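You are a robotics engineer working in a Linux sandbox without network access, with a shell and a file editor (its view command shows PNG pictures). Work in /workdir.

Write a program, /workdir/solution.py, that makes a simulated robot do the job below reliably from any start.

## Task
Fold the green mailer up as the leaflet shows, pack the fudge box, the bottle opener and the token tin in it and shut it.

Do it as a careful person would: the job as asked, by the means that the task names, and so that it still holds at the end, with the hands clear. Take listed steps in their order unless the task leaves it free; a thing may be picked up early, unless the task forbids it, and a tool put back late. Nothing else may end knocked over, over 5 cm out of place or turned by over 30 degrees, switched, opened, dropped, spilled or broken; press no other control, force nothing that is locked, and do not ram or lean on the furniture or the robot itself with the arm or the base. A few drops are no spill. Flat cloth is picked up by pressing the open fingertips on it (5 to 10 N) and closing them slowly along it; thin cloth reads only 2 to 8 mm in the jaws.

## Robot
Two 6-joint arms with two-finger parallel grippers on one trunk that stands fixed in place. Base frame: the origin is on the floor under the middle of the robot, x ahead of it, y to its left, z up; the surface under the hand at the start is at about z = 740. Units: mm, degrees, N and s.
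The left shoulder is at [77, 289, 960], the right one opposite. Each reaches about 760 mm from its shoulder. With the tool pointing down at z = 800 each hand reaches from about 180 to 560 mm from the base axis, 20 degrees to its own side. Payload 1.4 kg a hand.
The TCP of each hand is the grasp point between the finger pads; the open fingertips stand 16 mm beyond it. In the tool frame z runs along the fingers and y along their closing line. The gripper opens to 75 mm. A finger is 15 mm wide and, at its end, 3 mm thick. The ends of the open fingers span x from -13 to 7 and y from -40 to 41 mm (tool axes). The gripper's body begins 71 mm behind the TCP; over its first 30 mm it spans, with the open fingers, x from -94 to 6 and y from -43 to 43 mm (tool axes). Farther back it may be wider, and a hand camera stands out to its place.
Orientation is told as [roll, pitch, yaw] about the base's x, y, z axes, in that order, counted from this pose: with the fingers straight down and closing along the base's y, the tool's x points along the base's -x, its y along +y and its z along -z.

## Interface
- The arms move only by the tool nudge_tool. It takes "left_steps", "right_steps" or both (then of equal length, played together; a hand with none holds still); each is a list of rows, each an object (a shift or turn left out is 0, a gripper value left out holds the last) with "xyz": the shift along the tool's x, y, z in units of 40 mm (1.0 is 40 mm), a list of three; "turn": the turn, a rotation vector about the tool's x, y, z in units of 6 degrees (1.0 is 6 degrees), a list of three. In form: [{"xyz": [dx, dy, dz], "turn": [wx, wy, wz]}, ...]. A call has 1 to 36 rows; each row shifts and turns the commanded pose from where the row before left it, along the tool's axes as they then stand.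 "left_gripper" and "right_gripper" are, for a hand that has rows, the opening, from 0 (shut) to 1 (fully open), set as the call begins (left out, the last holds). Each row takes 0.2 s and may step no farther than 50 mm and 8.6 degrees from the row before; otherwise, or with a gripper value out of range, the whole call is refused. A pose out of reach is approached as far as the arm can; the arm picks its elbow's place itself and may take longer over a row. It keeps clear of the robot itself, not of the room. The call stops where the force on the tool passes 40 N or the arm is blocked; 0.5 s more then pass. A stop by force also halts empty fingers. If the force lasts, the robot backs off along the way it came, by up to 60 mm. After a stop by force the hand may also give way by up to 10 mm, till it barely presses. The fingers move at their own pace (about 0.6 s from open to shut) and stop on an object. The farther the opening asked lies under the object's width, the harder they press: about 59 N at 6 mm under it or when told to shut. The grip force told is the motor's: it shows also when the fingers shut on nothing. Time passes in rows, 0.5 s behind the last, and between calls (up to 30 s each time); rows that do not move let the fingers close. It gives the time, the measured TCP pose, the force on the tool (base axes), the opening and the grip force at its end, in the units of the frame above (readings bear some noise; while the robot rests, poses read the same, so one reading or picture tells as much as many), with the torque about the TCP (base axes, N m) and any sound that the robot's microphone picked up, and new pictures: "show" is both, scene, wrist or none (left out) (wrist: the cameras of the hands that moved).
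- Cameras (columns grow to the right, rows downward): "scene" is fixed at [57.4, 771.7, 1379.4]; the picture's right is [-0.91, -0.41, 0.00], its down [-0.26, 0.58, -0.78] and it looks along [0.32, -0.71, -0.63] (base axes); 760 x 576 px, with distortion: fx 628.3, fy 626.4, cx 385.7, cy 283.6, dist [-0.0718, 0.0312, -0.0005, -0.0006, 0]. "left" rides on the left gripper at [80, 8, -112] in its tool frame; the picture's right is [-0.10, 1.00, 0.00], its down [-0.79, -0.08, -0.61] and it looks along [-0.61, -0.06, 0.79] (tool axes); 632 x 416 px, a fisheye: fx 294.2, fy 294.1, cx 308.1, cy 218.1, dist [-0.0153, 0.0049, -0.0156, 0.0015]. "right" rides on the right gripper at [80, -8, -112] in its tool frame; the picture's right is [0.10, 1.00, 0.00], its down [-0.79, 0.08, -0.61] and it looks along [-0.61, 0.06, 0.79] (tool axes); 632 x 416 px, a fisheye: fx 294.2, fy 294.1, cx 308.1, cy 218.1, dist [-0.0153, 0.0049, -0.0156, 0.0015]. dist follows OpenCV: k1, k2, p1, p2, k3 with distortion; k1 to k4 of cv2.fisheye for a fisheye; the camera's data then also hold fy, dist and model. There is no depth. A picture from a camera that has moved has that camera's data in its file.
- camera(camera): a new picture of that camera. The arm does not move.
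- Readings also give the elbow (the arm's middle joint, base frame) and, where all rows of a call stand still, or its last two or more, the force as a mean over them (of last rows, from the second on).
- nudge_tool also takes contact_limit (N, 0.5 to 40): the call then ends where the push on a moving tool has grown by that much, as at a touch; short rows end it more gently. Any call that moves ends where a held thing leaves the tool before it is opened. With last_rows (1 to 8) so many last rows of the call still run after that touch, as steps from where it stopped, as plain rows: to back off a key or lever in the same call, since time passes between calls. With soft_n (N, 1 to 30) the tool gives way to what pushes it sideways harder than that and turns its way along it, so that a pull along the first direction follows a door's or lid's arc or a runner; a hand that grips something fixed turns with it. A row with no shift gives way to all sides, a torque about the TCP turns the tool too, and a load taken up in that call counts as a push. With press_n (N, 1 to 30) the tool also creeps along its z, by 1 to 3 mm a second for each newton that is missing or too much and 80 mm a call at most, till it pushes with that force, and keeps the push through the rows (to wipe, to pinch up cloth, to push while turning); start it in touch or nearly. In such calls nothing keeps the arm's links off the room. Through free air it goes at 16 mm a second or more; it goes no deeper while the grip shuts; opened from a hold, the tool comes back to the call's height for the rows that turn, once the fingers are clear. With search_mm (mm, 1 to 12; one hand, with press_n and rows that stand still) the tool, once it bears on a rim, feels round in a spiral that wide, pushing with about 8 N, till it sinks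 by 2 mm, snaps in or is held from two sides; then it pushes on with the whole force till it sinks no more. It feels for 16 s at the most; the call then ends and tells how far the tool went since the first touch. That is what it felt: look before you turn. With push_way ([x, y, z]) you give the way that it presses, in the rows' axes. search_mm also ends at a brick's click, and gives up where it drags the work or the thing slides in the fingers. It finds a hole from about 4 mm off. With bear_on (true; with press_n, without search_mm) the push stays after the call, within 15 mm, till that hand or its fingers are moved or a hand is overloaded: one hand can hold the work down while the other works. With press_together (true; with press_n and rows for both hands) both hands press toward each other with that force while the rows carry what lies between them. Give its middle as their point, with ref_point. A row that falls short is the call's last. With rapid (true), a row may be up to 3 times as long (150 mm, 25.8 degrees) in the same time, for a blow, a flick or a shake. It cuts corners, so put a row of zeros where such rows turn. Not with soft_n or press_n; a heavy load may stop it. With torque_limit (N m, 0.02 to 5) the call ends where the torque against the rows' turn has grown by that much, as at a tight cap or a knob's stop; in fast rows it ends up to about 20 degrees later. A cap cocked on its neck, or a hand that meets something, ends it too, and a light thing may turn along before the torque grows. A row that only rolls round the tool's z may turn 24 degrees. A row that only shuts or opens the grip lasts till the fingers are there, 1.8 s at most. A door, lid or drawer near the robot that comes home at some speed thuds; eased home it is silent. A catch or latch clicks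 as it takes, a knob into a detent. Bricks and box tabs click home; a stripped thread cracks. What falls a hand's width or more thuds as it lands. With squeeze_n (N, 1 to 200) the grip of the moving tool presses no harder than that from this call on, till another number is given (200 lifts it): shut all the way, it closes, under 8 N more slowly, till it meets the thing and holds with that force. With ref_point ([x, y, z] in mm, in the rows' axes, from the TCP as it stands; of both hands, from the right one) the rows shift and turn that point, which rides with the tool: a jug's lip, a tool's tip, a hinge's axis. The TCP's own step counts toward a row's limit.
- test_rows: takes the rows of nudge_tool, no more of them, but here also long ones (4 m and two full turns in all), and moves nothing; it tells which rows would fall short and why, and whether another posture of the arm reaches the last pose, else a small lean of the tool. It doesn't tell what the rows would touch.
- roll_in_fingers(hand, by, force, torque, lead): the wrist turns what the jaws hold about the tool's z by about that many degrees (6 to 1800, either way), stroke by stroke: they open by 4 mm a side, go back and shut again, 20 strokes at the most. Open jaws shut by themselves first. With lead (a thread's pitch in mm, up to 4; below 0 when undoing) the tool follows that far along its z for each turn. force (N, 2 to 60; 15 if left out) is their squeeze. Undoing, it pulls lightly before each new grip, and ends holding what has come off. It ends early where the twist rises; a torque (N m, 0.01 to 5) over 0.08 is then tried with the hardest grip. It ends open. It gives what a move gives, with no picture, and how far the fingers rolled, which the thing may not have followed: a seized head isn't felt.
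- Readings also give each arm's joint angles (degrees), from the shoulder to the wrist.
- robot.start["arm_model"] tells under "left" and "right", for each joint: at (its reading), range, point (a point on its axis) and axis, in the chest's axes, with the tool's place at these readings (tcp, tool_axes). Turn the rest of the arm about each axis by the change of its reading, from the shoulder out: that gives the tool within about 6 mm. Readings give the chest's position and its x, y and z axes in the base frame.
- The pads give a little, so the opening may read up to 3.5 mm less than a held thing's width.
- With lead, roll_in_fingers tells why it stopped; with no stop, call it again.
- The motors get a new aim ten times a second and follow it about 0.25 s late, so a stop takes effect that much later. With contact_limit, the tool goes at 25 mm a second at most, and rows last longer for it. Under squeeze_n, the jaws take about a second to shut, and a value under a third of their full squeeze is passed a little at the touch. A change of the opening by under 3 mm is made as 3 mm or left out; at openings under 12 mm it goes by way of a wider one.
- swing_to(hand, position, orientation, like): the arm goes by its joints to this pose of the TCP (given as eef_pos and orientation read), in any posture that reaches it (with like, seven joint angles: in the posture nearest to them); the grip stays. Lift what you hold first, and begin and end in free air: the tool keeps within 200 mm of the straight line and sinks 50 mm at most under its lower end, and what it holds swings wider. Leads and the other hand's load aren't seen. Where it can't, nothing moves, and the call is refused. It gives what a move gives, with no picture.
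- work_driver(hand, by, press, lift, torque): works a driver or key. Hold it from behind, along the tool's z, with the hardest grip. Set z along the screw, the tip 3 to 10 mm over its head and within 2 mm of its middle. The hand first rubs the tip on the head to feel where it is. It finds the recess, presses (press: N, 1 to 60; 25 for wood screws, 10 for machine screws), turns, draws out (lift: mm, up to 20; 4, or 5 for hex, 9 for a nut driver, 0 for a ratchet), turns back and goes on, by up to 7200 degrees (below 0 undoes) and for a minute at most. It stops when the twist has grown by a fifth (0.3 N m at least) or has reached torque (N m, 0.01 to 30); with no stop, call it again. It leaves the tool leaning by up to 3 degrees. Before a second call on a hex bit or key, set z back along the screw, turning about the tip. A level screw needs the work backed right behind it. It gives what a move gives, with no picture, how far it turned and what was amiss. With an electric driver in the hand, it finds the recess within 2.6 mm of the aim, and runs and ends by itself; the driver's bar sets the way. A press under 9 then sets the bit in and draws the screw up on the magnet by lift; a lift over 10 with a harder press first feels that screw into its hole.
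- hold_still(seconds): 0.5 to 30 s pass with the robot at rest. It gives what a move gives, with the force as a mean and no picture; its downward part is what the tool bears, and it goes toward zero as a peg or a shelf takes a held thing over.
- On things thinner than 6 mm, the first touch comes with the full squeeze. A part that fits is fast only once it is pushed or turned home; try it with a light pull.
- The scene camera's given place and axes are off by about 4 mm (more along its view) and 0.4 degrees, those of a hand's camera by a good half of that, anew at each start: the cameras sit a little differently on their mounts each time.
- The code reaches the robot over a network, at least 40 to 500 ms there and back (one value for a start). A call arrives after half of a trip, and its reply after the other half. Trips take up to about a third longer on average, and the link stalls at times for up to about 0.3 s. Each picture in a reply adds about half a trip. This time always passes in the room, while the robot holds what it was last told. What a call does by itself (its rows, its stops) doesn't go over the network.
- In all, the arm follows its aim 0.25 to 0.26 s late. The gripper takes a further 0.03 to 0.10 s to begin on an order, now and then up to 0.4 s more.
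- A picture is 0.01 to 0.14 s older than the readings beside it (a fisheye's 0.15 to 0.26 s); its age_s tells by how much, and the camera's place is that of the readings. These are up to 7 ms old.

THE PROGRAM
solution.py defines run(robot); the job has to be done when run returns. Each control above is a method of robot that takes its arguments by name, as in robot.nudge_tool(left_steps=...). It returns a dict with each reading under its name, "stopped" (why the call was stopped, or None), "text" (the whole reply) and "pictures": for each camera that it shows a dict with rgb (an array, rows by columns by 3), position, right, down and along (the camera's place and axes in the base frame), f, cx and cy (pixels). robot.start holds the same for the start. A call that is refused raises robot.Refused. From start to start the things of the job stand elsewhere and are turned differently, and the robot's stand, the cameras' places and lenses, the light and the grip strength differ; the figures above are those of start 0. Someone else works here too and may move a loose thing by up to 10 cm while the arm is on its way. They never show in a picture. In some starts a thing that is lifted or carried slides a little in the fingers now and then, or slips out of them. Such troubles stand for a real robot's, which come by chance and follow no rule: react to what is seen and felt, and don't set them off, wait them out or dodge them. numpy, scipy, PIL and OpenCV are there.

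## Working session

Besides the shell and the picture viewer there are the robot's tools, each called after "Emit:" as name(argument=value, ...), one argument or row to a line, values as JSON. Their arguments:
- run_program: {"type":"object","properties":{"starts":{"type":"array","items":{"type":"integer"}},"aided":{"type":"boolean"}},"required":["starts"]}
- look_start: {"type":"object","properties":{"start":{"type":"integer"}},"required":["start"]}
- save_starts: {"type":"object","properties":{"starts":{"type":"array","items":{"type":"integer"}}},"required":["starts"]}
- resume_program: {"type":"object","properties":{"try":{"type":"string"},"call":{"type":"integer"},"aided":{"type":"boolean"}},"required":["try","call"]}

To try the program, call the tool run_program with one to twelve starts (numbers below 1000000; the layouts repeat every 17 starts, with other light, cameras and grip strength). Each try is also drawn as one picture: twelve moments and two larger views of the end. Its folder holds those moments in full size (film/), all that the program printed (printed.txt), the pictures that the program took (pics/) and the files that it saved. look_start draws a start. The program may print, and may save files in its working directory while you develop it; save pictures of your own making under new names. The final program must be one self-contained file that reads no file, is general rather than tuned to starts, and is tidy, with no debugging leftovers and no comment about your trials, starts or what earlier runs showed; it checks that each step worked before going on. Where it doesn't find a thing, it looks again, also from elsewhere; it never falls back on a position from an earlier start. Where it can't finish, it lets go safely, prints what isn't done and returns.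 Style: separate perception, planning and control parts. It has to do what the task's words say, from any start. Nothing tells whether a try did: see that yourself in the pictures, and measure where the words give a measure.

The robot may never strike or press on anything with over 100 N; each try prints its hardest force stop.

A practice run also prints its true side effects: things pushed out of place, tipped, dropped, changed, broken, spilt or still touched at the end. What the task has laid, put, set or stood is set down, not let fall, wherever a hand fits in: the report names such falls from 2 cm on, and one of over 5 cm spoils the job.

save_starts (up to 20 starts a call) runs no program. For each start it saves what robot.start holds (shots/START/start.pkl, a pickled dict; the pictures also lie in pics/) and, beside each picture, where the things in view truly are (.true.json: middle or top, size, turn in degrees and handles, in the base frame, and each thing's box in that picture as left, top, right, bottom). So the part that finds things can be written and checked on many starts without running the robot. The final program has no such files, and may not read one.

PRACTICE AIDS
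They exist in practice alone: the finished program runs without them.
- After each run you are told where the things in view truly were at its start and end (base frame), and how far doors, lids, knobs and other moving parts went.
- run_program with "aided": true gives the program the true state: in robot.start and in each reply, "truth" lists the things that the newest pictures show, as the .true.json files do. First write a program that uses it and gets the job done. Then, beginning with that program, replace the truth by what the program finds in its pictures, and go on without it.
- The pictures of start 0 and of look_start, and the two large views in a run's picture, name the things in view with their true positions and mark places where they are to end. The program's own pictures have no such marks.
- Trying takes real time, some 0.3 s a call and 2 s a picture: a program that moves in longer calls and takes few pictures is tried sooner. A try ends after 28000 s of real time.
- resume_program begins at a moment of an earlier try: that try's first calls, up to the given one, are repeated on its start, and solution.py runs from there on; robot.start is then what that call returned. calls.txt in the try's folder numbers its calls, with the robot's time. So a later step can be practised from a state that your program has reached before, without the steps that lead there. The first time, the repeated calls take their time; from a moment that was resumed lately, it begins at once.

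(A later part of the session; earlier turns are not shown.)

Emit:
run_program(
  starts=[152,143,85,47],
  aided=true,
)

```text
start 152: the program ran to its end; ended at 153 s after 67 calls; force stops 0; side effects: none; picture: runs/062_start152/film.png
truly, at the start (base frame, mm): green mailer middle [448.0, 8.0, 741.0], turned -94.0 degrees; fudge box middle [599.0, 433.0, 748.0], turned 173.0 degrees; green mailer inside top [452.0, 7.0, 743.0], turned -94.0 degrees; bottle opener middle [699.0, -274.0, 748.0], turned -14.0 degrees; token tin middle [587.0, -212.0, 748.0], turned 62.0 degrees; green mailer left front ear middle [367.0, 134.0, 741.0], turned to -0.0 degrees (shut 90.0, open 0.0); green mailer front wall middle [358.0, 13.0, 741.0], turned to -0.0 degrees (shut 90.0, open 0.0); green mailer left outer wall middle [456.0, 137.0, 741.0], turned to -0.0 degrees (shut 90.0, open 0.0); green mailer left wall top middle [459.0, 172.0, 741.0], turned to 0.0 degrees (shut 90.0, open 0.0); green mailer left inner wall middle [461.0, 206.0, 741.0], turned to 0.0 degrees (shut 90.0, open 0.0); green mailer left back ear middle [545.0, 123.0, 741.0], turned to 0.0 degrees (shut 90.0, open 0.0); green mailer right front ear middle [351.0, -108.0, 741.0], turned to -0.0 degrees (shut 90.0, open 0.0); green mailer back wall middle [538.0, 2.0, 741.0], turned to -0.0 degrees (shut 90.0, open 0.0); green mailer right outer wall middle [440.0, -122.0, 741.0], turned to -0.0 degrees (shut 90.0, open 0.0); green mailer right wall top middle [437.0, -157.0, 741.0], turned to 0.0 degrees (shut 90.0, open 0.0); green mailer left lid wing middle [635.0, 106.0, 741.0], turned to 0.0 degrees (shut 90.0, open 0.0)
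truly, at the end (base frame, mm): green mailer middle [448.0, 8.0, 741.0], turned -94.0 degrees; fudge box middle [599.0, 433.0, 748.0], turned 173.0 degrees; green mailer inside top [452.0, 7.0, 743.0], turned -94.0 degrees; bottle opener middle [545.0, -372.0, 748.0], turned -12.0 degrees; token tin middle [458.0, -281.0, 748.0], turned -6.0 degrees; green mailer right inner wall middle [435.0, -191.0, 741.0], turned to 0.0 degrees (shut 90.0, open 0.0); green mailer left inner wall middle [461.0, 206.0, 741.0], turned to 0.0 degrees (shut 90.0, open 0.0); green mailer left front ear middle [367.0, 134.0, 741.0], turned to -0.0 degrees (shut 90.0, open 0.0); green mailer left wall top middle [459.0, 172.0, 741.0], turned to 0.0 degrees (shut 90.0, open 0.0); green mailer right wall top middle [437.0, -157.0, 741.0], turned to 0.0 degrees (shut 90.0, open 0.0); green mailer left outer wall middle [456.0, 137.0, 741.0], turned to -0.0 degrees (shut 90.0, open 0.0); green mailer right front ear middle [351.0, -108.0, 741.0], turned to -0.0 degrees (shut 90.0, open 0.0); green mailer right outer wall middle [440.0, -122.0, 741.0], turned to -0.0 degrees (shut 90.0, open 0.0); green mailer left back ear middle [545.0, 123.0, 741.0], turned to 0.0 degrees (shut 90.0, open 0.0); green mailer right back ear middle [529.0, -119.0, 741.0], turned to 0.0 degrees (shut 90.0, open 0.0); green mailer front wall middle [358.0, 13.0, 741.0], turned to -0.0 degrees (shut 90.0, open 0.0)
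truly, parts that move: green mailer left front ear turns from 90 (shut) to 0 (open) degrees: -0 at the start, -0 to -0 on the way, -0 at the end; green mailer front wall turns from 90 (shut) to 0 (open) degrees: -0 at the start, -0 to -0 on the way, -0 at the end; green mailer left outer wall turns from 90 (shut) to 0 (open) degrees: -0 at the start, -0 to -0 on the way, -0 at the end; green mailer left wall top turns from 90 (shut) to 0 (open) degrees: 0 at the start, 0 to 0 on the way, 0 at the end; green mailer left inner wall turns from 90 (shut) to 0 (open) degrees: 0 at the start, 0 to 0 on the way, 0 at the end; green mailer left back ear turns from 90 (shut) to 0 (open) degrees: 0 at the start, 0 to 0 on the way, 0 at the end; green mailer right front ear turns from 90 (shut) to 0 (open) degrees: -0 at the start, -0 to -0 on the way, -0 at the end; green mailer back wall turns from 90 (shut) to 0 (open) degrees: -0 at the start, -0 to -0 on the way, -0 at the end

start 143: the program ran to its end; ended at 133 s after 57 calls; force stops 0; side effects: none; picture: runs/062_start143/film.png
truly, at the start (base frame, mm): green mailer middle [503.0, -48.0, 741.0], turned 42.0 degrees; fudge box middle [526.0, 233.0, 748.0], turned -97.0 degrees; green mailer inside top [501.0, -45.0, 743.0], turned 42.0 degrees; bottle opener middle [704.0, -279.0, 748.0], turned 90.0 degrees; token tin middle [425.0, -353.0, 748.0], turned -107.0 degrees; green mailer left inner wall middle [356.0, -182.0, 741.0], turned to 0.0 degrees (shut 90.0, open 0.0); green mailer left lid wing middle [300.0, 11.0, 741.0], turned to 0.0 degrees (shut 90.0, open 0.0); green mailer left wall top middle [381.0, -159.0, 741.0], turned to 0.0 degrees (shut 90.0, open 0.0); green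 mailer left outer wall middle [407.0, -136.0, 741.0], turned to -0.0 degrees (shut 90.0, open 0.0); green mailer tuck flap middle [325.0, 148.0, 741.0], turned to -0.0 degrees (shut 90.0, open 0.0); green mailer lid middle [383.0, 84.0, 741.0], turned to -0.0 degrees (shut 90.0, open 0.0); green mailer left back ear middle [354.0, -64.0, 741.0], turned to 0.0 degrees (shut 90.0, open 0.0); green mailer left front ear middle [473.0, -196.0, 741.0], turned to -0.0 degrees (shut 90.0, open 0.0); green mailer back wall middle [442.0, 19.0, 741.0], turned to -0.0 degrees (shut 90.0, open 0.0); green mailer right lid wing middle [464.0, 159.0, 741.0], turned to 0.0 degrees (shut 90.0, open 0.0); green mailer front wall middle [564.0, -115.0, 741.0], turned to 0.0 degrees (shut 90.0, open 0.0)
truly, at the end (base frame, mm): green mailer middle [503.0, -48.0, 741.0], turned 42.0 degrees; fudge box middle [526.0, 233.0, 748.0], turned -97.0 degrees; green mailer inside top [501.0, -45.0, 743.0], turned 42.0 degrees; bottle opener middle [560.0, -376.0, 748.0], turned 95.0 degrees; token tin middle [425.0, -353.0, 748.0], turned -107.0 degrees; green mailer left inner wall middle [356.0, -182.0, 741.0], turned to 0.0 degrees (shut 90.0, open 0.0); green mailer left wall top middle [381.0, -159.0, 741.0], turned to 0.0 degrees (shut 90.0, open 0.0); green mailer tuck flap middle [325.0, 148.0, 741.0], turned to -0.0 degrees (shut 90.0, open 0.0); green mailer left outer wall middle [407.0, -136.0, 741.0], turned to -0.0 degrees (shut 90.0, open 0.0); green mailer left front ear middle [473.0, -196.0, 741.0], turned to -0.0 degrees (shut 90.0, open 0.0); green mailer right lid wing middle [464.0, 159.0, 741.0], turned to 0.0 degrees (shut 90.0, open 0.0); green mailer lid middle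 [383.0, 84.0, 741.0], turned to -0.0 degrees (shut 90.0, open 0.0); green mailer left back ear middle [354.0, -64.0, 741.0], turned to 0.0 degrees (shut 90.0, open 0.0); green mailer right back ear middle [533.0, 99.0, 741.0], turned to 0.0 degrees (shut 90.0, open 0.0); green mailer back wall middle [442.0, 19.0, 741.0], turned to -0.0 degrees (shut 90.0, open 0.0); green mailer front wall middle [564.0, -115.0, 741.0], turned to 0.0 degrees (shut 90.0, open 0.0)
truly, parts that move: green mailer left inner wall turns from 90 (shut) to 0 (open) degrees: 0 at the start, 0 to 0 on the way, 0 at the end; green mailer left lid wing turns from 90 (shut) to 0 (open) degrees: 0 at the start, 0 to 0 on the way, 0 at the end; green mailer left wall top turns from 90 (shut) to 0 (open) degrees: 0 at the start, 0 to 0 on the way, 0 at the end; green mailer left outer wall turns from 90 (shut) to 0 (open) degrees: -0 at the start, -0 to -0 on the way, -0 at the end; green mailer tuck flap turns from 90 (shut) to 0 (open) degrees: -0 at the start, -0 to -0 on the way, -0 at the end; green mailer lid turns from 90 (shut) to 0 (open) degrees: -0 at the start, -0 to -0 on the way, -0 at the end; green mailer left back ear turns from 90 (shut) to 0 (open) degrees: 0 at the start, 0 to 0 on the way, 0 at the end; green mailer left front ear turns from 90 (shut) to 0 (open) degrees: -0 at the start, -0 to -0 on the way, -0 at the end

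start 85: the program ran to its end; ended at 130 s after 70 calls; force stops 0; side effects: none; picture: runs/062_start85/film.png
truly, at the start (base frame, mm): green mailer middle [362.0, 49.0, 741.0], turned 65.0 degrees; fudge box middle [244.0, 335.0, 748.0], turned -111.0 degrees; green mailer inside top [359.0, 50.0, 743.0], turned 65.0 degrees; bottle opener middle [499.0, -297.0, 748.0], turned -38.0 degrees; token tin middle [206.0, -227.0, 748.0], turned -25.0 degrees; green mailer left wall top middle [292.0, -100.0, 741.0], turned to 0.0 degrees (shut 90.0, open 0.0); green mailer left inner wall middle [277.0, -131.0, 741.0], turned to 0.0 degrees (shut 90.0, open 0.0); green mailer left outer wall middle [307.0, -69.0, 741.0], turned to -0.0 degrees (shut 90.0, open 0.0); green mailer left front ear middle [391.0, -99.0, 741.0], turned to -0.0 degrees (shut 90.0, open 0.0); green mailer right back ear middle [334.0, 196.0, 741.0], turned to 0.0 degrees (shut 90.0, open 0.0); green mailer back wall middle [281.0, 88.0, 741.0], turned to -0.0 degrees (shut 90.0, open 0.0); green mailer left back ear middle [230.0, -22.0, 741.0], turned to 0.0 degrees (shut 90.0, open 0.0); green mailer right lid wing middle [247.0, 226.0, 741.0], turned to 0.0 degrees (shut 90.0, open 0.0); green mailer lid middle [200.0, 126.0, 741.0], turned to -0.0 degrees (shut 90.0, open 0.0); green mailer right outer wall middle [418.0, 166.0, 741.0], turned to -0.0 degrees (shut 90.0, open 0.0); green mailer right wall top middle [433.0, 198.0, 741.0], turned to 0.0 degrees (shut 90.0, open 0.0)
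truly, at the end (base frame, mm): green mailer middle [362.0, 49.0, 741.0], turned 65.0 degrees; fudge box middle [244.0, 335.0, 748.0], turned -111.0 degrees; green mailer inside top [359.0, 50.0, 743.0], turned 65.0 degrees; bottle opener middle [448.0, -426.0, 748.0], turned -92.0 degrees; token tin middle [321.0, -347.0, 748.0], turned -24.0 degrees; green mailer right wall top middle [433.0, 198.0, 741.0], turned to 0.0 degrees (shut 90.0, open 0.0); green mailer right back ear middle [334.0, 196.0, 741.0], turned to 0.0 degrees (shut 90.0, open 0.0); green mailer right inner wall middle [448.0, 229.0, 741.0], turned to 0.0 degrees (shut 90.0, open 0.0); green mailer right outer wall middle [418.0, 166.0, 741.0], turned to -0.0 degrees (shut 90.0, open 0.0); green mailer left front ear middle [391.0, -99.0, 741.0], turned to -0.0 degrees (shut 90.0, open 0.0); green mailer right lid wing middle [247.0, 226.0, 741.0], turned to 0.0 degrees (shut 90.0, open 0.0); green mailer left inner wall middle [277.0, -131.0, 741.0], turned to 0.0 degrees (shut 90.0, open 0.0); green mailer right front ear middle [495.0, 120.0, 741.0], turned to -0.0 degrees (shut 90.0, open 0.0); green mailer left wall top middle [292.0, -100.0, 741.0], turned to 0.0 degrees (shut 90.0, open 0.0); green mailer back wall middle [281.0, 88.0, 741.0], turned to -0.0 degrees (shut 90.0, open 0.0); green mailer left outer wall middle [307.0, -69.0, 741.0], turned to -0.0 degrees (shut 90.0, open 0.0)
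truly, parts that move: green mailer left wall top turns from 90 (shut) to 0 (open) degrees: 0 at the start, 0 to 0 on the way, 0 at the end; green mailer left inner wall turns from 90 (shut) to 0 (open) degrees: 0 at the start, 0 to 0 on the way, 0 at the end; green mailer left outer wall turns from 90 (shut) to 0 (open) degrees: -0 at the start, -0 to -0 on the way, -0 at the end; green mailer left front ear turns from 90 (shut) to 0 (open) degrees: -0 at the start, -0 to -0 on the way, -0 at the end; green mailer right back ear turns from 90 (shut) to 0 (open) degrees: 0 at the start, 0 to 0 on the way, 0 at the end; green mailer back wall turns from 90 (shut) to 0 (open) degrees: -0 at the start, -0 to -0 on the way, -0 at the end; green mailer left back ear turns from 90 (shut) to 0 (open) degrees: 0 at the start, 0 to 0 on the way, 0 at the end; green mailer right lid wing turns from 90 (shut) to 0 (open) degrees: 0 at the start, 0 to 0 on the way, 0 at the end

start 47: the program ran to its end; ended at 157 s after 67 calls; force stops 0; side effects: none; picture: runs/062_start47/film.png
truly, at the start (base frame, mm): green mailer middle [353.0, 192.0, 741.0], turned -72.0 degrees; fudge box middle [340.0, 485.0, 748.0], turned 43.0 degrees; green mailer inside top [357.0, 194.0, 743.0], turned -72.0 degrees; bottle opener middle [323.0, -199.0, 748.0], turned 148.0 degrees; token tin middle [607.0, 9.0, 748.0], turned -68.0 degrees; green mailer right front ear middle [306.0, 49.0, 741.0], turned to -0.0 degrees (shut 90.0, open 0.0); green mailer right inner wall middle [415.0, 3.0, 741.0], turned to 0.0 degrees (shut 90.0, open 0.0); green mailer right wall top middle [404.0, 36.0, 741.0], turned to 0.0 degrees (shut 90.0, open 0.0); green mailer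 right outer wall middle [393.0, 69.0, 741.0], turned to -0.0 degrees (shut 90.0, open 0.0); green mailer left outer wall middle [313.0, 316.0, 741.0], turned to -0.0 degrees (shut 90.0, open 0.0); green mailer left front ear middle [231.0, 280.0, 741.0], turned to -0.0 degrees (shut 90.0, open 0.0); green mailer left wall top middle [302.0, 349.0, 741.0], turned to 0.0 degrees (shut 90.0, open 0.0); green mailer front wall middle [267.0, 164.0, 741.0], turned to 0.0 degrees (shut 90.0, open 0.0); green mailer left inner wall middle [291.0, 382.0, 741.0], turned to 0.0 degrees (shut 90.0, open 0.0); green mailer left back ear middle [400.0, 335.0, 741.0], turned to 0.0 degrees (shut 90.0, open 0.0); green mailer back wall middle [439.0, 220.0, 741.0], turned to -0.0 degrees (shut 90.0, open 0.0)
truly, at the end (base frame, mm): green mailer middle [353.0, 192.0, 741.0], turned -72.0 degrees; fudge box middle [340.0, 485.0, 748.0], turned 43.0 degrees; green mailer inside top [357.0, 194.0, 743.0], turned -72.0 degrees; bottle opener middle [335.0, -367.0, 748.0], turned -158.0 degrees; token tin middle [538.0, -168.0, 748.0], turned -72.0 degrees; green mailer back wall middle [439.0, 220.0, 741.0], turned to -0.0 degrees (shut 90.0, open 0.0); green mailer left outer wall middle [313.0, 316.0, 741.0], turned to -0.0 degrees (shut 90.0, open 0.0); green mailer left back ear middle [400.0, 335.0, 741.0], turned to 0.0 degrees (shut 90.0, open 0.0); green mailer front wall middle [267.0, 164.0, 741.0], turned to 0.0 degrees (shut 90.0, open 0.0); green mailer left wall top middle [302.0, 349.0, 741.0], turned to 0.0 degrees (shut 90.0, open 0.0); green mailer left front ear middle [231.0, 280.0, 741.0], turned to -0.0 degrees (shut 90.0, open 0.0); green mailer lid middle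 [524.0, 248.0, 741.0], turned to -0.0 degrees (shut 90.0, open 0.0); green mailer right outer wall middle [393.0, 69.0, 741.0], turned to -0.0 degrees (shut 90.0, open 0.0); green mailer right back ear middle [475.0, 105.0, 741.0], turned to 0.0 degrees (shut 90.0, open 0.0); green mailer left lid wing middle [490.0, 353.0, 741.0], turned to 0.0 degrees (shut 90.0, open 0.0); green mailer left inner wall middle [291.0, 382.0, 741.0], turned to 0.0 degrees (shut 90.0, open 0.0)
truly, parts that move: green mailer right front ear turns from 90 (shut) to 0 (open) degrees: -0 at the start, -0 to -0 on the way, -0 at the end; green mailer right inner wall turns from 90 (shut) to 0 (open) degrees: 0 at the start, 0 to 0 on the way, 0 at the end; green mailer right wall top turns from 90 (shut) to 0 (open) degrees: 0 at the start, 0 to 0 on the way, 0 at the end; green mailer right outer wall turns from 90 (shut) to 0 (open) degrees: -0 at the start, -0 to -0 on the way, -0 at the end; green mailer left outer wall turns from 90 (shut) to 0 (open) degrees: -0 at the start, -0 to -0 on the way, -0 at the end; green mailer left front ear turns from 90 (shut) to 0 (open) degrees: -0 at the start, -0 to -0 on the way, -0 at the end; green mailer left wall top turns from 90 (shut) to 0 (open) degrees: 0 at the start, 0 to 0 on the way, 0 at the end; green mailer front wall turns from 90 (shut) to 0 (open) degrees: 0 at the start, 0 to 0 on the way, 0 at the end
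```

```bash
cd /workdir; for s in 152 143 85 47; do echo "#### $s"; sed -n '/^== drag/,$p' runs/062_start$s/log.txt | grep -v "^fit\|SEEN\|ERR " | cut -c1-130; done
```

```text
#### 152
== drag bottle opener [702.8, -265.9] -10.0 to [458.0, -420.0]
drag 68.31 [-90, 50] 11.77 [[760.5, -226.5, 741.0], [601.4, -326.6, 741.0]] [93.2, 41.4, 39.0]
approach bottle opener 0.55 [-2.8, -4.6, 0.0, 0.0, 0.0, -4.0]
   item err bottle opener [0.3, -4.9, -1.3] z 748.0 tilt 0
118.3 on item [49.7, 50.4, 3.0] lag [-3.3, 1.8, -2.0] w 0.0 F [6, 12] M=[448.0, 8.0, 741.0, -94.0, 0]
121.7 dragged [-75.3, -86.8, 5.4] lag [-8.4, 3.3, -4.4] w 0.0 F [6, 6] M=[448.0, 8.0, 741.0, -94.0, 0]
spot bottle opener 0.57 [544.8, -369.5] -10.0
   item err bottle opener [-3.1, -2.4, 0.7] z 748.0 tilt 0
== now [544.8, -369.5] -10.0 [545.0, -372.0, 748.0]
== drag token tin [586.0, -205.0] 0.0 to [410.0, -384.0]
drag 54.5 [-90, 20] 24.26 [[623.7, -163.2, 741.0], [491.9, -297.2, 741.0]] [79.9, 51.7, 53.2]
approach token tin 0.79 [-1.0, -3.0, 0.0, 0.0, 0.0, 0.0]
   item err token tin [-1.3, -1.9, -63.3] z 748.0 tilt 0
141.8 on item [34.4, 38.2, 1.8] lag [3.3, 3.6, -0.8] w 0.0 F [2, 13] M=[448.0, 8.0, 741.0, -94.0, 0]
145.1 dragged [-77.9, -93.7, 3.4] lag [-16.2, 1.5, -2.4] w 0.0 F [3, 8] M=[448.0, 8.0, 741.0, -94.0, 0]
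spot token tin 0.89 [456.0, -279.0] 0.0
   item err token tin [-2.9, -1.0, 4.7] z 748.0 tilt 0
== now [456.0, -279.0] 0.0 [458.0, -281.0, 748.0]
#### 143
== drag bottle opener [708.5, -292.1] 90.0 to [422.0, -492.0]
drag 59.11 [-90, 45] 19.2 [[756.9, -255.2, 741.0], [602.7, -362.8, 741.0]] [88.2, 42.6, 41.2]
approach bottle opener 0.55 [-2.0, 7.0, 0.0, 0.0, 0.0, 2.0]
   item err bottle opener [-1.0, -1.9, 2.0] z 748.0 tilt 0
120.8 on item [32.9, -52.4, 2.5] lag [2.2, 2.7, -1.5] w 0.0 F [6, 17] M=[503.0, -48.0, 741.0, 42.0, 0]
124.2 dragged [-71.6, 99.5, 4.1] lag [4.6, 8.6, -3.1] w 0.0 F [6, 6] M=[503.0, -48.0, 741.0, 42.0, 0]
spot bottle opener 0.76 [564.2, -381.8] 96.0
   item err bottle opener [0.8, -1.7, 1.0] z 748.0 tilt 0
== now [564.2, -381.8] 96.0 [560.0, -376.0, 748.0]
#### 85
== drag bottle opener [482.0, -294.9] -36.0 to [458.0, -420.0]
drag 44.14 [0, 0] 25.48 [[487.4, -251.6, 741.0], [458.0, -404.2, 741.0]] [70.7, 70.1, 71.9]
approach bottle opener 0.73 [3.8, -1.5, 0.0, 0.0, 0.0, -2.0]
   item err bottle opener [3.3, 2.2, 0.5] z 748.0 tilt 0
103.9 on item [-24.0, 34.2, -0.1] lag [1.6, 3.3, 1.1] w 0.0 F [7, 9] M=[362.0, 49.0, 741.0, 65.0, 0]
106.8 dragged [60.5, -117.2, 2.5] lag [-12.2, 16.3, -1.5] w 0.0 F [6, 3] M=[362.0, 49.0, 741.0, 65.0, 0]
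spot bottle opener 0.84 [433.0, -424.3] -92.0
   item err bottle opener [2.6, 2.9, 0.5] z 748.0 tilt 0
== now [433.0, -424.3] -92.0 [448.0, -426.0, 748.0]
== drag token tin [194.0, -226.0] 0.0 to [338.0, -384.0]
drag 0 [0, -40] 14.17 [[192.0, -227.1, 765.4], [299.8, -345.4, 765.4]] [104.5, 116.1, 115.9]
approach token tin 0.58 [-4.0, -1.0, 0.0, 0.0, 0.0, 0.0]
   item err token tin [-0.2, -1.0, 25.5] z 748.0 tilt 0
120.2 on item [-6.9, -1.2, 23.5] lag [4.9, 0.0, 1.9] w 0.0 F [6, 6] M=[362.0, 49.0, 741.0, 65.0, 0]
123.0 dragged [108.6, -123.3, 23.9] lag [-2.9, 4.0, 1.5] w 0.0 F [7, 6] M=[362.0, 49.0, 741.0, 65.0, 0]
spot token tin 0.41 [549.0, -619.0] 0.0
spot token tin 0.91 [305.0, -348.0] 0.0
   item err token tin [0.9, -1.0, 24.5] z 748.0 tilt 0
== now [305.0, -348.0] 0.0 [321.0, -347.0, 748.0]
#### 47
== drag bottle opener [323.9, -196.0] 148.0 to [338.0, -420.0]
drag 59.28 [0, 0] 24.08 [[317.4, -138.0, 741.0], [329.2, -325.6, 741.0]] [114.7, 111.9, 113.3]
approach bottle opener 0.72 [1.7, -1.1, 0.0, 0.0, 0.0, 0.0]
   item err bottle opener [-0.1, 0.7, -0.5] z 748.0 tilt 0
123.4 on item [37.4, -42.6, 1.5] lag [-1.1, -3.2, -0.5] w 0.0 F [6, 11] M=[353.0, 192.0, 741.0, -72.0, 0]
126.9 dragged [-82.5, 109.3, 1.3] lag [9.4, -2.2, -0.3] w 0.0 F [5, 5] M=[353.0, 192.0, 741.0, -72.0, 0]
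spot bottle opener 0.69 [339.8, -363.9] -156.0
   item err bottle opener [0.5, 1.8, 1.5] z 748.0 tilt 0
== now [339.8, -363.9] -156.0 [335.0, -367.0, 748.0]
== drag token tin [609.0, 11.0] 0.0 to [470.0, -384.0]
drag 54.42 [-90, 40] 22.13 [[625.6, 64.9, 741.0], [563.2, -112.4, 741.0]] [86.5, 49.4, 49.1]
approach token tin 0.9 [-3.0, 3.0, 0.0, 0.0, 0.0, 0.0]
   item err token tin [-1.8, 1.2, 67.5] z 748.0 tilt 0
144.5 on item [22.4, 58.5, 2.3] lag [-5.8, -4.5, -1.3] w 0.0 F [3, 14] M=[353.0, 192.0, 741.0, -72.0, 0]
148.0 dragged [-35.2, -123.3, 2.7] lag [-10.6, -0.1, -1.7] w 0.0 F [3, 6] M=[353.0, 192.0, 741.0, -72.0, 0]
spot token tin 0.94 [540.0, -165.0] 0.0
   item err token tin [-0.4, -0.2, 71.5] z 748.0 tilt 0
== now [540.0, -165.0] 0.0 [538.0, -168.0, 748.0]
```

```bash
cd /workdir && ./tidy.py && wc solution.py && python3 dry.py 7 2>&1 | tail -15
```

```text
1993 lines; over 130 columns: 0 max 128
  1993  12521 103625 solution.py
Stopped: it did not work to pack the bottle opener. Not done: pack the bottle opener, pack the token tin, crease the lid, fold the wings, crease the tuck, tuck the lid in, shut the lid.
dry ok 375 calls 936 s
turn_square:move({arm: way}, speed=120, rest=2) => right ('wing', -1):cam=1
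put_in:move({arm: box @ above @ grip}, grips={arm: arm. => left lid:finger=7
```

```bash
cd /workdir && diff solution_058.py solution.py
```

```text
711a712,716
> def headroom(poses):
>     """How far above the table the hand's body stays at these fingertip poses."""
>     return (poses[..., 2, :3] @ (HAND_BALLS[1:, :3] - TIP).T - HAND_BALLS[1:, 3]).min(-1) + poses[..., 2, 3] - TABLE_Z
> 
> 
800,811c805,825
<     """Fingertip poses that pull an item toward a spot by its top."""
<     start = item.pose[:2, 3]
<     end = start + (spot - start) * min(1, 160 / np.linalg.norm(spot - start))
<     track = np.linspace([*start, TABLE_Z + item.height + 3], [*end, TABLE_Z + item.height + 3], 5)
<     options = [(turn, more) for turn in (0, -45, 45, -90, 90) for more in (0, 8, -12, -24, -38)]
<     ways = np.array([hand(track, arm.bearing(start) + turn, arm.easy_lean(track, more))
<                      for turn, more in options]) @ shift(-5, 0, 0)
<     ease = np.minimum(arm.ease(ways, obstacles).min(1), arm.ease(ways[:, 0] @ HOVER, obstacles))
<     best = (np.minimum(ease, 8) - np.abs(options) @ [0.01, 0.1]).argmax()
<     if ease[best] < -5:
<         raise Trouble(f"the {item.name} is out of reach")
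<     return ways[best]
---
>     """Fingertip poses that draw an item toward a spot: from behind it where the hand gets there, else by its top.
>     The first two lie in the air: over the item, and over the place to touch down."""
>     middle = item.pose[:2, 3]
>     onward, homeward = unit(spot - middle), unit(arm.chain.points[0, :2] - middle)
>     end = middle + onward * min(160, np.linalg.norm(spot - middle))
>     back, aside = ((middle - item.footprint()) @ [[onward[0], -onward[1]], [onward[1], onward[0]]]).T
>     behind = back[np.abs(aside) < 15].max()
>     options = [(turn, lean) for turn in (0, -45, 45, -90, 90) for lean in range(-40, 61, 5)]
>     for first, last, height, least in ((behind + 28, behind, 1, 5), (0, 0, item.height, -5)):
>         start = middle - first * onward
>         track = TABLE_Z * UP + [[*middle, item.height], [*start, 32],
>                                 *np.linspace([*start, height], [*end - last * onward, height], 5)]
>         ways = np.array([hand(track, arm.bearing(middle) + turn, lean * homeward) for turn, lean in options])
>         ways = ways @ shift(3, 0, 0)
>         ways[..., 2, 3] += 10 * np.abs(ways[..., 2, 0])   # it is the tips' lower corner that touches
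>         ways[:, 0] = ways[:, 0] @ HOVER
>         ease = np.minimum(arm.ease(ways, obstacles), headroom(ways) - 5).min(1)
>         best = (np.minimum(ease, 18) - np.abs(options) @ [0.01, 0.2]).argmax()
>         if ease[best] > least:
>             return ways[best]
>     raise Trouble(f"the {item.name} is out of reach")
852a867
> JOINT_MARGINS = np.array([5, 5, 20, 5, 5, 5])                           # a nearly straight elbow makes the arm sway
902c917
<     def easy_lean(self, points, more=0):
---
>     def easy_lean(self, points):
905c920
<         return unit(home) * (more + np.maximum(0, np.linalg.norm(home, axis=-1, keepdims=True) - 440) * 0.23)
---
>         return unit(home) * np.maximum(0, np.linalg.norm(home, axis=-1, keepdims=True) - 440) * 0.23
919c934
<         limits = np.minimum(q - self.chain.limits[:, 0], self.chain.limits[:, 1] - q).min(-1)
---
>         limits = (np.minimum(q - self.chain.limits[:, 0], self.chain.limits[:, 1] - q) - JOINT_MARGINS).min(-1)
924c939
<         return np.minimum.reduce([limits - 5, stand - 26, room - 12]) - 10 * (miss > 1) * miss
---
>         return np.minimum.reduce([limits, stand - 26, room - 12]) - 10 * (miss > 1) * miss
1609a1625
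> DRAG = 6   # how hard the fingertips bear down as they draw a thing along
1615c1631
<     def approach(self, arm, item, grip):
---
>     def approach(self, arm, item, hover, opening=75):
1617c1633
<         self.rig.travel({arm: item.pose @ grip @ HOVER}, grips={arm: 75})
---
>         self.rig.travel({arm: hover}, speed=180, rest=3, grips={arm: opening})
1657c1673
<         """Pull an item that lies too awkwardly for a grip, with the fingertips on its top."""
---
>         """Draw an item that lies too awkwardly for a grip along the table, and see where it got to."""
1659c1675
<         if not self.approach(arm, item, inv(before) @ way[0]):
---
>         if not self.approach(arm, item, way[0], 0):
1662,1668c1678,1683
<         rig.move({arm: shift(0, 0, 14) @ way[0]}, grips={arm: 0}, rest=2)
<         rig.settle(arm)
<         rig.move({arm: way[0]}, speed=40)
<         rig.press({arm: -6 * UP}, 0.3)
<         rig.move({arm: way[1:]}, push={arm: 6 * (TABLE_FRICTION * unit(way[-1, :3, 3] - way[0, :3, 3]) - UP)}, speed=80)
<         item.pose = shift(*(arm.pose - way[0])[:2, 3], 0) @ item.pose
<         self.lift(arm, by=70)
---
>         rig.move({arm: way[1:3]}, speed=50, rest=2)
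>         rig.press({arm: -DRAG * UP}, 0.3)
>         rig.move({arm: way[3:]}, push={arm: DRAG * (TABLE_FRICTION * unit(way[-1, :3, 3] - way[2, :3, 3]) - UP)}, speed=80)
>         self.lift(arm, by=90)
>         if not self.spot(item, [rig.look(arm)]):
>             self.search(item)
1680c1695
<         if self.approach(arm, item, grip) and self.take_up(arm, item, grip):
---
>         if self.approach(arm, item, item.pose @ grip @ HOVER) and self.take_up(arm, item, grip):
1733c1748
<         elif self.approach(arm, item, plan[0]):
---
>         elif self.approach(arm, item, item.pose @ plan[0] @ HOVER):
1925c1940
<             yield Stage(f"pack the {item.name}", partial(self.pack, item), {}, partial(self.is_packed, item), 8, still_square)
---
>             yield Stage(f"pack the {item.name}", partial(self.pack, item), {}, partial(self.is_packed, item), 12, still_square)
```

Emit:
run_program(
  starts=[212,213,214,215,216,217,218,219,220,228,221,222],
)

```text
start 212: the program ran to its end; ended at 1051 s after 573 calls; force stops 1, the hardest at 40 N; side effects: none; picture: runs/063_start212/film.png
truly, at the start (base frame, mm): green mailer middle [345.0, 14.0, 741.0], turned 34.0 degrees; fudge box middle [379.0, 346.0, 748.0], turned -140.0 degrees; green mailer inside top [343.0, 17.0, 743.0], turned 34.0 degrees; bottle opener middle [462.0, -395.0, 748.0], turned -26.0 degrees; token tin middle [408.0, -217.0, 748.0], turned -125.0 degrees; green mailer back wall middle [294.0, 89.0, 741.0], turned to -0.0 degrees (shut 90.0, open 0.0); green mailer lid middle [244.0, 162.0, 741.0], turned to -0.0 degrees (shut 90.0, open 0.0); green mailer right back ear middle [395.0, 156.0, 741.0], turned to 0.0 degrees (shut 90.0, open 0.0); green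 mailer left front ear middle [295.0, -128.0, 741.0], turned to -0.0 degrees (shut 90.0, open 0.0); green mailer right lid wing middle [335.0, 225.0, 741.0], turned to 0.0 degrees (shut 90.0, open 0.0); green mailer right outer wall middle [452.0, 87.0, 741.0], turned to -0.0 degrees (shut 90.0, open 0.0); green mailer left back ear middle [195.0, 19.0, 741.0], turned to 0.0 degrees (shut 90.0, open 0.0); green mailer front wall middle [396.0, -61.0, 741.0], turned to 0.0 degrees (shut 90.0, open 0.0); green mailer left lid wing middle [152.0, 101.0, 741.0], turned to 0.0 degrees (shut 90.0, open 0.0); green mailer right wall top middle [481.0, 107.0, 741.0], turned to 0.0 degrees (shut 90.0, open 0.0); green mailer tuck flap middle [196.0, 233.0, 741.0], turned to -0.0 degrees (shut 90.0, open 0.0)
truly, at the end (base frame, mm): green mailer left wall top middle [442.0, 98.0, 804.0], turned to 93.4 degrees (shut 90.0, open 0.0); green mailer right wall top middle [434.0, -93.0, 804.0], turned to 93.4 degrees (shut 90.0, open 0.0); green mailer left outer wall middle [442.0, 101.0, 773.0], turned to 89.6 degrees (shut 90.0, open 0.0); green mailer left lid wing middle [442.0, 90.0, 779.0], turned to 89.0 degrees (shut 90.0, open 0.0); green mailer left inner wall middle [442.0, 94.0, 773.0], turned to 86.0 degrees (shut 90.0, open 0.0); green mailer right outer wall middle [434.0, -96.0, 773.0], turned to 89.6 degrees (shut 90.0, open 0.0); green mailer right lid wing middle [435.0, -85.0, 779.0], turned to 89.0 degrees (shut 90.0, open 0.0); green mailer right inner wall middle [434.0, -89.0, 773.0], turned to 86.0 degrees (shut 90.0, open 0.0); green mailer lid middle [438.0, 3.0, 802.0], turned to 91.3 degrees (shut 90.0, open 0.0); green mailer front wall middle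 [378.0, 5.0, 773.0], turned to 89.3 degrees (shut 90.0, open 0.0); green mailer tuck flap middle [381.0, 5.0, 772.0], turned to 88.3 degrees (shut 90.0, open 0.0); green mailer back wall middle [496.0, 0.0, 773.0], turned to 91.0 degrees (shut 90.0, open 0.0); leaflet middle [735.0, 2.0, 873.0], turned -91.0 degrees
truly, parts that move: green mailer back wall turns from 90 (shut) to 0 (open) degrees: -0 at the start, -0.1 to 160.5 on the way, 91 at the end; green mailer lid turns from 90 (shut) to 0 (open) degrees: -0 at the start, -25.7 to 91.5 on the way, 91.3 at the end; green mailer right back ear turns from 90 (shut) to 0 (open) degrees: 0 at the start, -76.1 to 143.6 on the way, 89.5 at the end; green mailer left front ear turns from 90 (shut) to 0 (open) degrees: -0 at the start, -54.6 to 147.8 on the way, 89.5 at the end; green mailer right lid wing turns from 90 (shut) to 0 (open) degrees: 0 at the start, -22.4 to 94.1 on the way, 89 at the end; green mailer right outer wall turns from 90 (shut) to 0 (open) degrees: -0 at the start, -0 to 90.6 on the way, 89.6 at the end; green mailer left back ear turns from 90 (shut) to 0 (open) degrees: 0 at the start, -76.1 to 144.2 on the way, 89.5 at the end; green mailer front wall turns from 90 (shut) to 0 (open) degrees: 0 at the start, 0 to 156.7 on the way, 89.3 at the end
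Backing off from the step to raise the back wall: stopped in row 4 (left hand): the force on the tool passed its limit at 40 N (the readings are from after the stop); the commanded pose is now the measured one
The mailer is folded, packed and shut.

start 213: the program ran to its end; ended at 1323 s after 636 calls; force stops 2, the hardest at 40 N; side effects: none; picture: runs/063_start213/film.png
truly, at the start (base frame, mm): green mailer middle [465.0, -42.0, 741.0], turned -127.0 degrees; fudge box middle [629.0, 309.0, 748.0], turned -124.0 degrees; green mailer inside top [468.0, -44.0, 743.0], turned -127.0 degrees; bottle opener middle [508.0, -359.0, 748.0], turned 39.0 degrees; token tin middle [377.0, -327.0, 748.0], turned -23.0 degrees; green mailer right inner wall middle [346.0, -201.0, 741.0], turned to 0.0 degrees (shut 90.0, open 0.0); green mailer right wall top middle [367.0, -174.0, 741.0], turned to 0.0 degrees (shut 90.0, open 0.0); green mailer right outer wall middle [387.0, -146.0, 741.0], turned to -0.0 degrees (shut 90.0, open 0.0); green mailer right front ear middle [321.0, -86.0, 741.0], turned to -0.0 degrees (shut 90.0, open 0.0); green mailer right back ear middle [464.0, -192.0, 741.0], turned to 0.0 degrees (shut 90.0, open 0.0); green mailer front wall middle [392.0, 12.0, 741.0], turned to 0.0 degrees (shut 90.0, open 0.0); green mailer right lid wing middle [544.0, -238.0, 741.0], turned to 0.0 degrees (shut 90.0, open 0.0); green mailer back wall middle [538.0, -96.0, 741.0], turned to -0.0 degrees (shut 90.0, open 0.0); green mailer left front ear middle [466.0, 109.0, 741.0], turned to -0.0 degrees (shut 90.0, open 0.0); green mailer lid middle [609.0, -149.0, 741.0], turned to -0.0 degrees (shut 90.0, open 0.0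); green mailer left outer wall middle [542.0, 63.0, 741.0], turned to -0.0 degrees (shut 90.0, open 0.0)
truly, at the end (base frame, mm): green mailer left wall top middle [436.0, 99.0, 804.0], turned to 94.5 degrees (shut 90.0, open 0.0); green mailer right wall top middle [429.0, -92.0, 804.0], turned to 93.2 degrees (shut 90.0, open 0.0); green mailer left outer wall middle [436.0, 102.0, 773.0], turned to 89.6 degrees (shut 90.0, open 0.0); green mailer left lid wing middle [437.0, 91.0, 779.0], turned to 89.0 degrees (shut 90.0, open 0.0); green mailer left inner wall middle [436.0, 95.0, 773.0], turned to 84.8 degrees (shut 90.0, open 0.0); green mailer right outer wall middle [429.0, -95.0, 773.0], turned to 89.6 degrees (shut 90.0, open 0.0); green mailer right lid wing middle [431.0, -84.0, 779.0], turned to 89.0 degrees (shut 90.0, open 0.0); green mailer right inner wall middle [429.0, -88.0, 773.0], turned to 86.1 degrees (shut 90.0, open 0.0); green mailer lid middle [433.0, 3.0, 802.0], turned to 91.5 degrees (shut 90.0, open 0.0); green mailer front wall middle [374.0, 6.0, 773.0], turned to 89.5 degrees (shut 90.0, open 0.0); green mailer tuck flap middle [377.0, 6.0, 772.0], turned to 88.1 degrees (shut 90.0, open 0.0); green mailer back wall middle [491.0, 1.0, 773.0], turned to 90.8 degrees (shut 90.0, open 0.0)
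truly, parts that move: green mailer right inner wall turns from 90 (shut) to 0 (open) degrees: 0 at the start, 0 to 114.6 on the way, 86.1 at the end; green mailer right wall top turns from 90 (shut) to 0 (open) degrees: 0 at the start, -0.2 to 99 on the way, 93.2 at the end; green mailer right outer wall turns from 90 (shut) to 0 (open) degrees: -0 at the start, -0.2 to 90.5 on the way, 89.6 at the end; green mailer right front ear turns from 90 (shut) to 0 (open) degrees: -0 at the start, -75.5 to 148.3 on the way, 89.5 at the end; green mailer right back ear turns from 90 (shut) to 0 (open) degrees: 0 at the start, -75 to 150 on the way, 89.5 at the end; green mailer front wall turns from 90 (shut) to 0 (open) degrees: 0 at the start, -0.2 to 162.3 on the way, 89.5 at the end; green mailer right lid wing turns from 90 (shut) to 0 (open) degrees: 0 at the start, -24.3 to 96.9 on the way, 89 at the end; green mailer back wall turns from 90 (shut) to 0 (open) degrees: -0 at the start, -0.1 to 160.2 on the way, 90.8 at the end
Backing off from the step to loosen the front wall: stopped in row 7 (right hand): the force on the tool passed its limit at 40 N (the readings are from after the stop); the commanded pose is now the measured one
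Backing off from the step to roll the right side: stopped in row 4 (left hand): the force on the tool passed its limit at 40 N (the readings are from after the stop); the commanded pose is now the measured one
The mailer is folded, packed and shut.

start 214: the program ran to its end; ended at 1046 s after 581 calls; force stops 1, the hardest at 40 N; side effects: none; picture: runs/063_start214/film.png
truly, at the start (base frame, mm): green mailer middle [324.0, -12.0, 741.0], turned -110.0 degrees; fudge box middle [531.0, 264.0, 748.0], turned 11.0 degrees; green mailer inside top [328.0, -13.0, 743.0], turned -110.0 degrees; bottle opener middle [663.0, -306.0, 748.0], turned -46.0 degrees; token tin middle [442.0, -341.0, 748.0], turned -125.0 degrees; green mailer left front ear middle [283.0, 133.0, 741.0], turned to -0.0 degrees (shut 90.0, open 0.0); green mailer left outer wall middle [369.0, 110.0, 741.0], turned to -0.0 degrees (shut 90.0, open 0.0); green mailer left wall top middle [381.0, 143.0, 741.0], turned to 0.0 degrees (shut 90.0, open 0.0); green mailer left inner wall middle [393.0, 175.0, 741.0], turned to 0.0 degrees (shut 90.0, open 0.0); green mailer front wall middle [239.0, 20.0, 741.0], turned to 0.0 degrees (shut 90.0, open 0.0); green mailer left back ear middle [450.0, 71.0, 741.0], turned to 0.0 degrees (shut 90.0, open 0.0); green mailer back wall middle [409.0, -43.0, 741.0], turned to -0.0 degrees (shut 90.0, open 0.0); green mailer right inner wall middle [254.0, -198.0, 741.0], turned to 0.0 degrees (shut 90.0, open 0.0); green mailer right wall top middle [266.0, -166.0, 741.0], turned to 0.0 degrees (shut 90.0, open 0.0); green mailer right back ear middle [365.0, -157.0, 741.0], turned to 0.0 degrees (shut 90.0, open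 0.0); green mailer right outer wall middle [278.0, -134.0, 741.0], turned to -0.0 degrees (shut 90.0, open 0.0)
truly, at the end (base frame, mm): green mailer left wall top middle [443.0, 101.0, 804.0], turned to 94.1 degrees (shut 90.0, open 0.0); green mailer right wall top middle [435.0, -90.0, 804.0], turned to 93.3 degrees (shut 90.0, open 0.0); green mailer left outer wall middle [443.0, 104.0, 773.0], turned to 89.6 degrees (shut 90.0, open 0.0); green mailer left lid wing middle [444.0, 93.0, 779.0], turned to 89.0 degrees (shut 90.0, open 0.0); green mailer left inner wall middle [443.0, 97.0, 773.0], turned to 85.3 degrees (shut 90.0, open 0.0); green mailer right outer wall middle [435.0, -93.0, 773.0], turned to 89.6 degrees (shut 90.0, open 0.0); green mailer right lid wing middle [437.0, -82.0, 779.0], turned to 89.0 degrees (shut 90.0, open 0.0); green mailer right inner wall middle [435.0, -86.0, 773.0], turned to 86.0 degrees (shut 90.0, open 0.0); green mailer lid middle [440.0, 6.0, 802.0], turned to 91.5 degrees (shut 90.0, open 0.0); green mailer front wall middle [380.0, 8.0, 773.0], turned to 89.4 degrees (shut 90.0, open 0.0); green mailer tuck flap middle [383.0, 8.0, 772.0], turned to 88.1 degrees (shut 90.0, open 0.0); green mailer back wall middle [498.0, 3.0, 773.0], turned to 90.8 degrees (shut 90.0, open 0.0)
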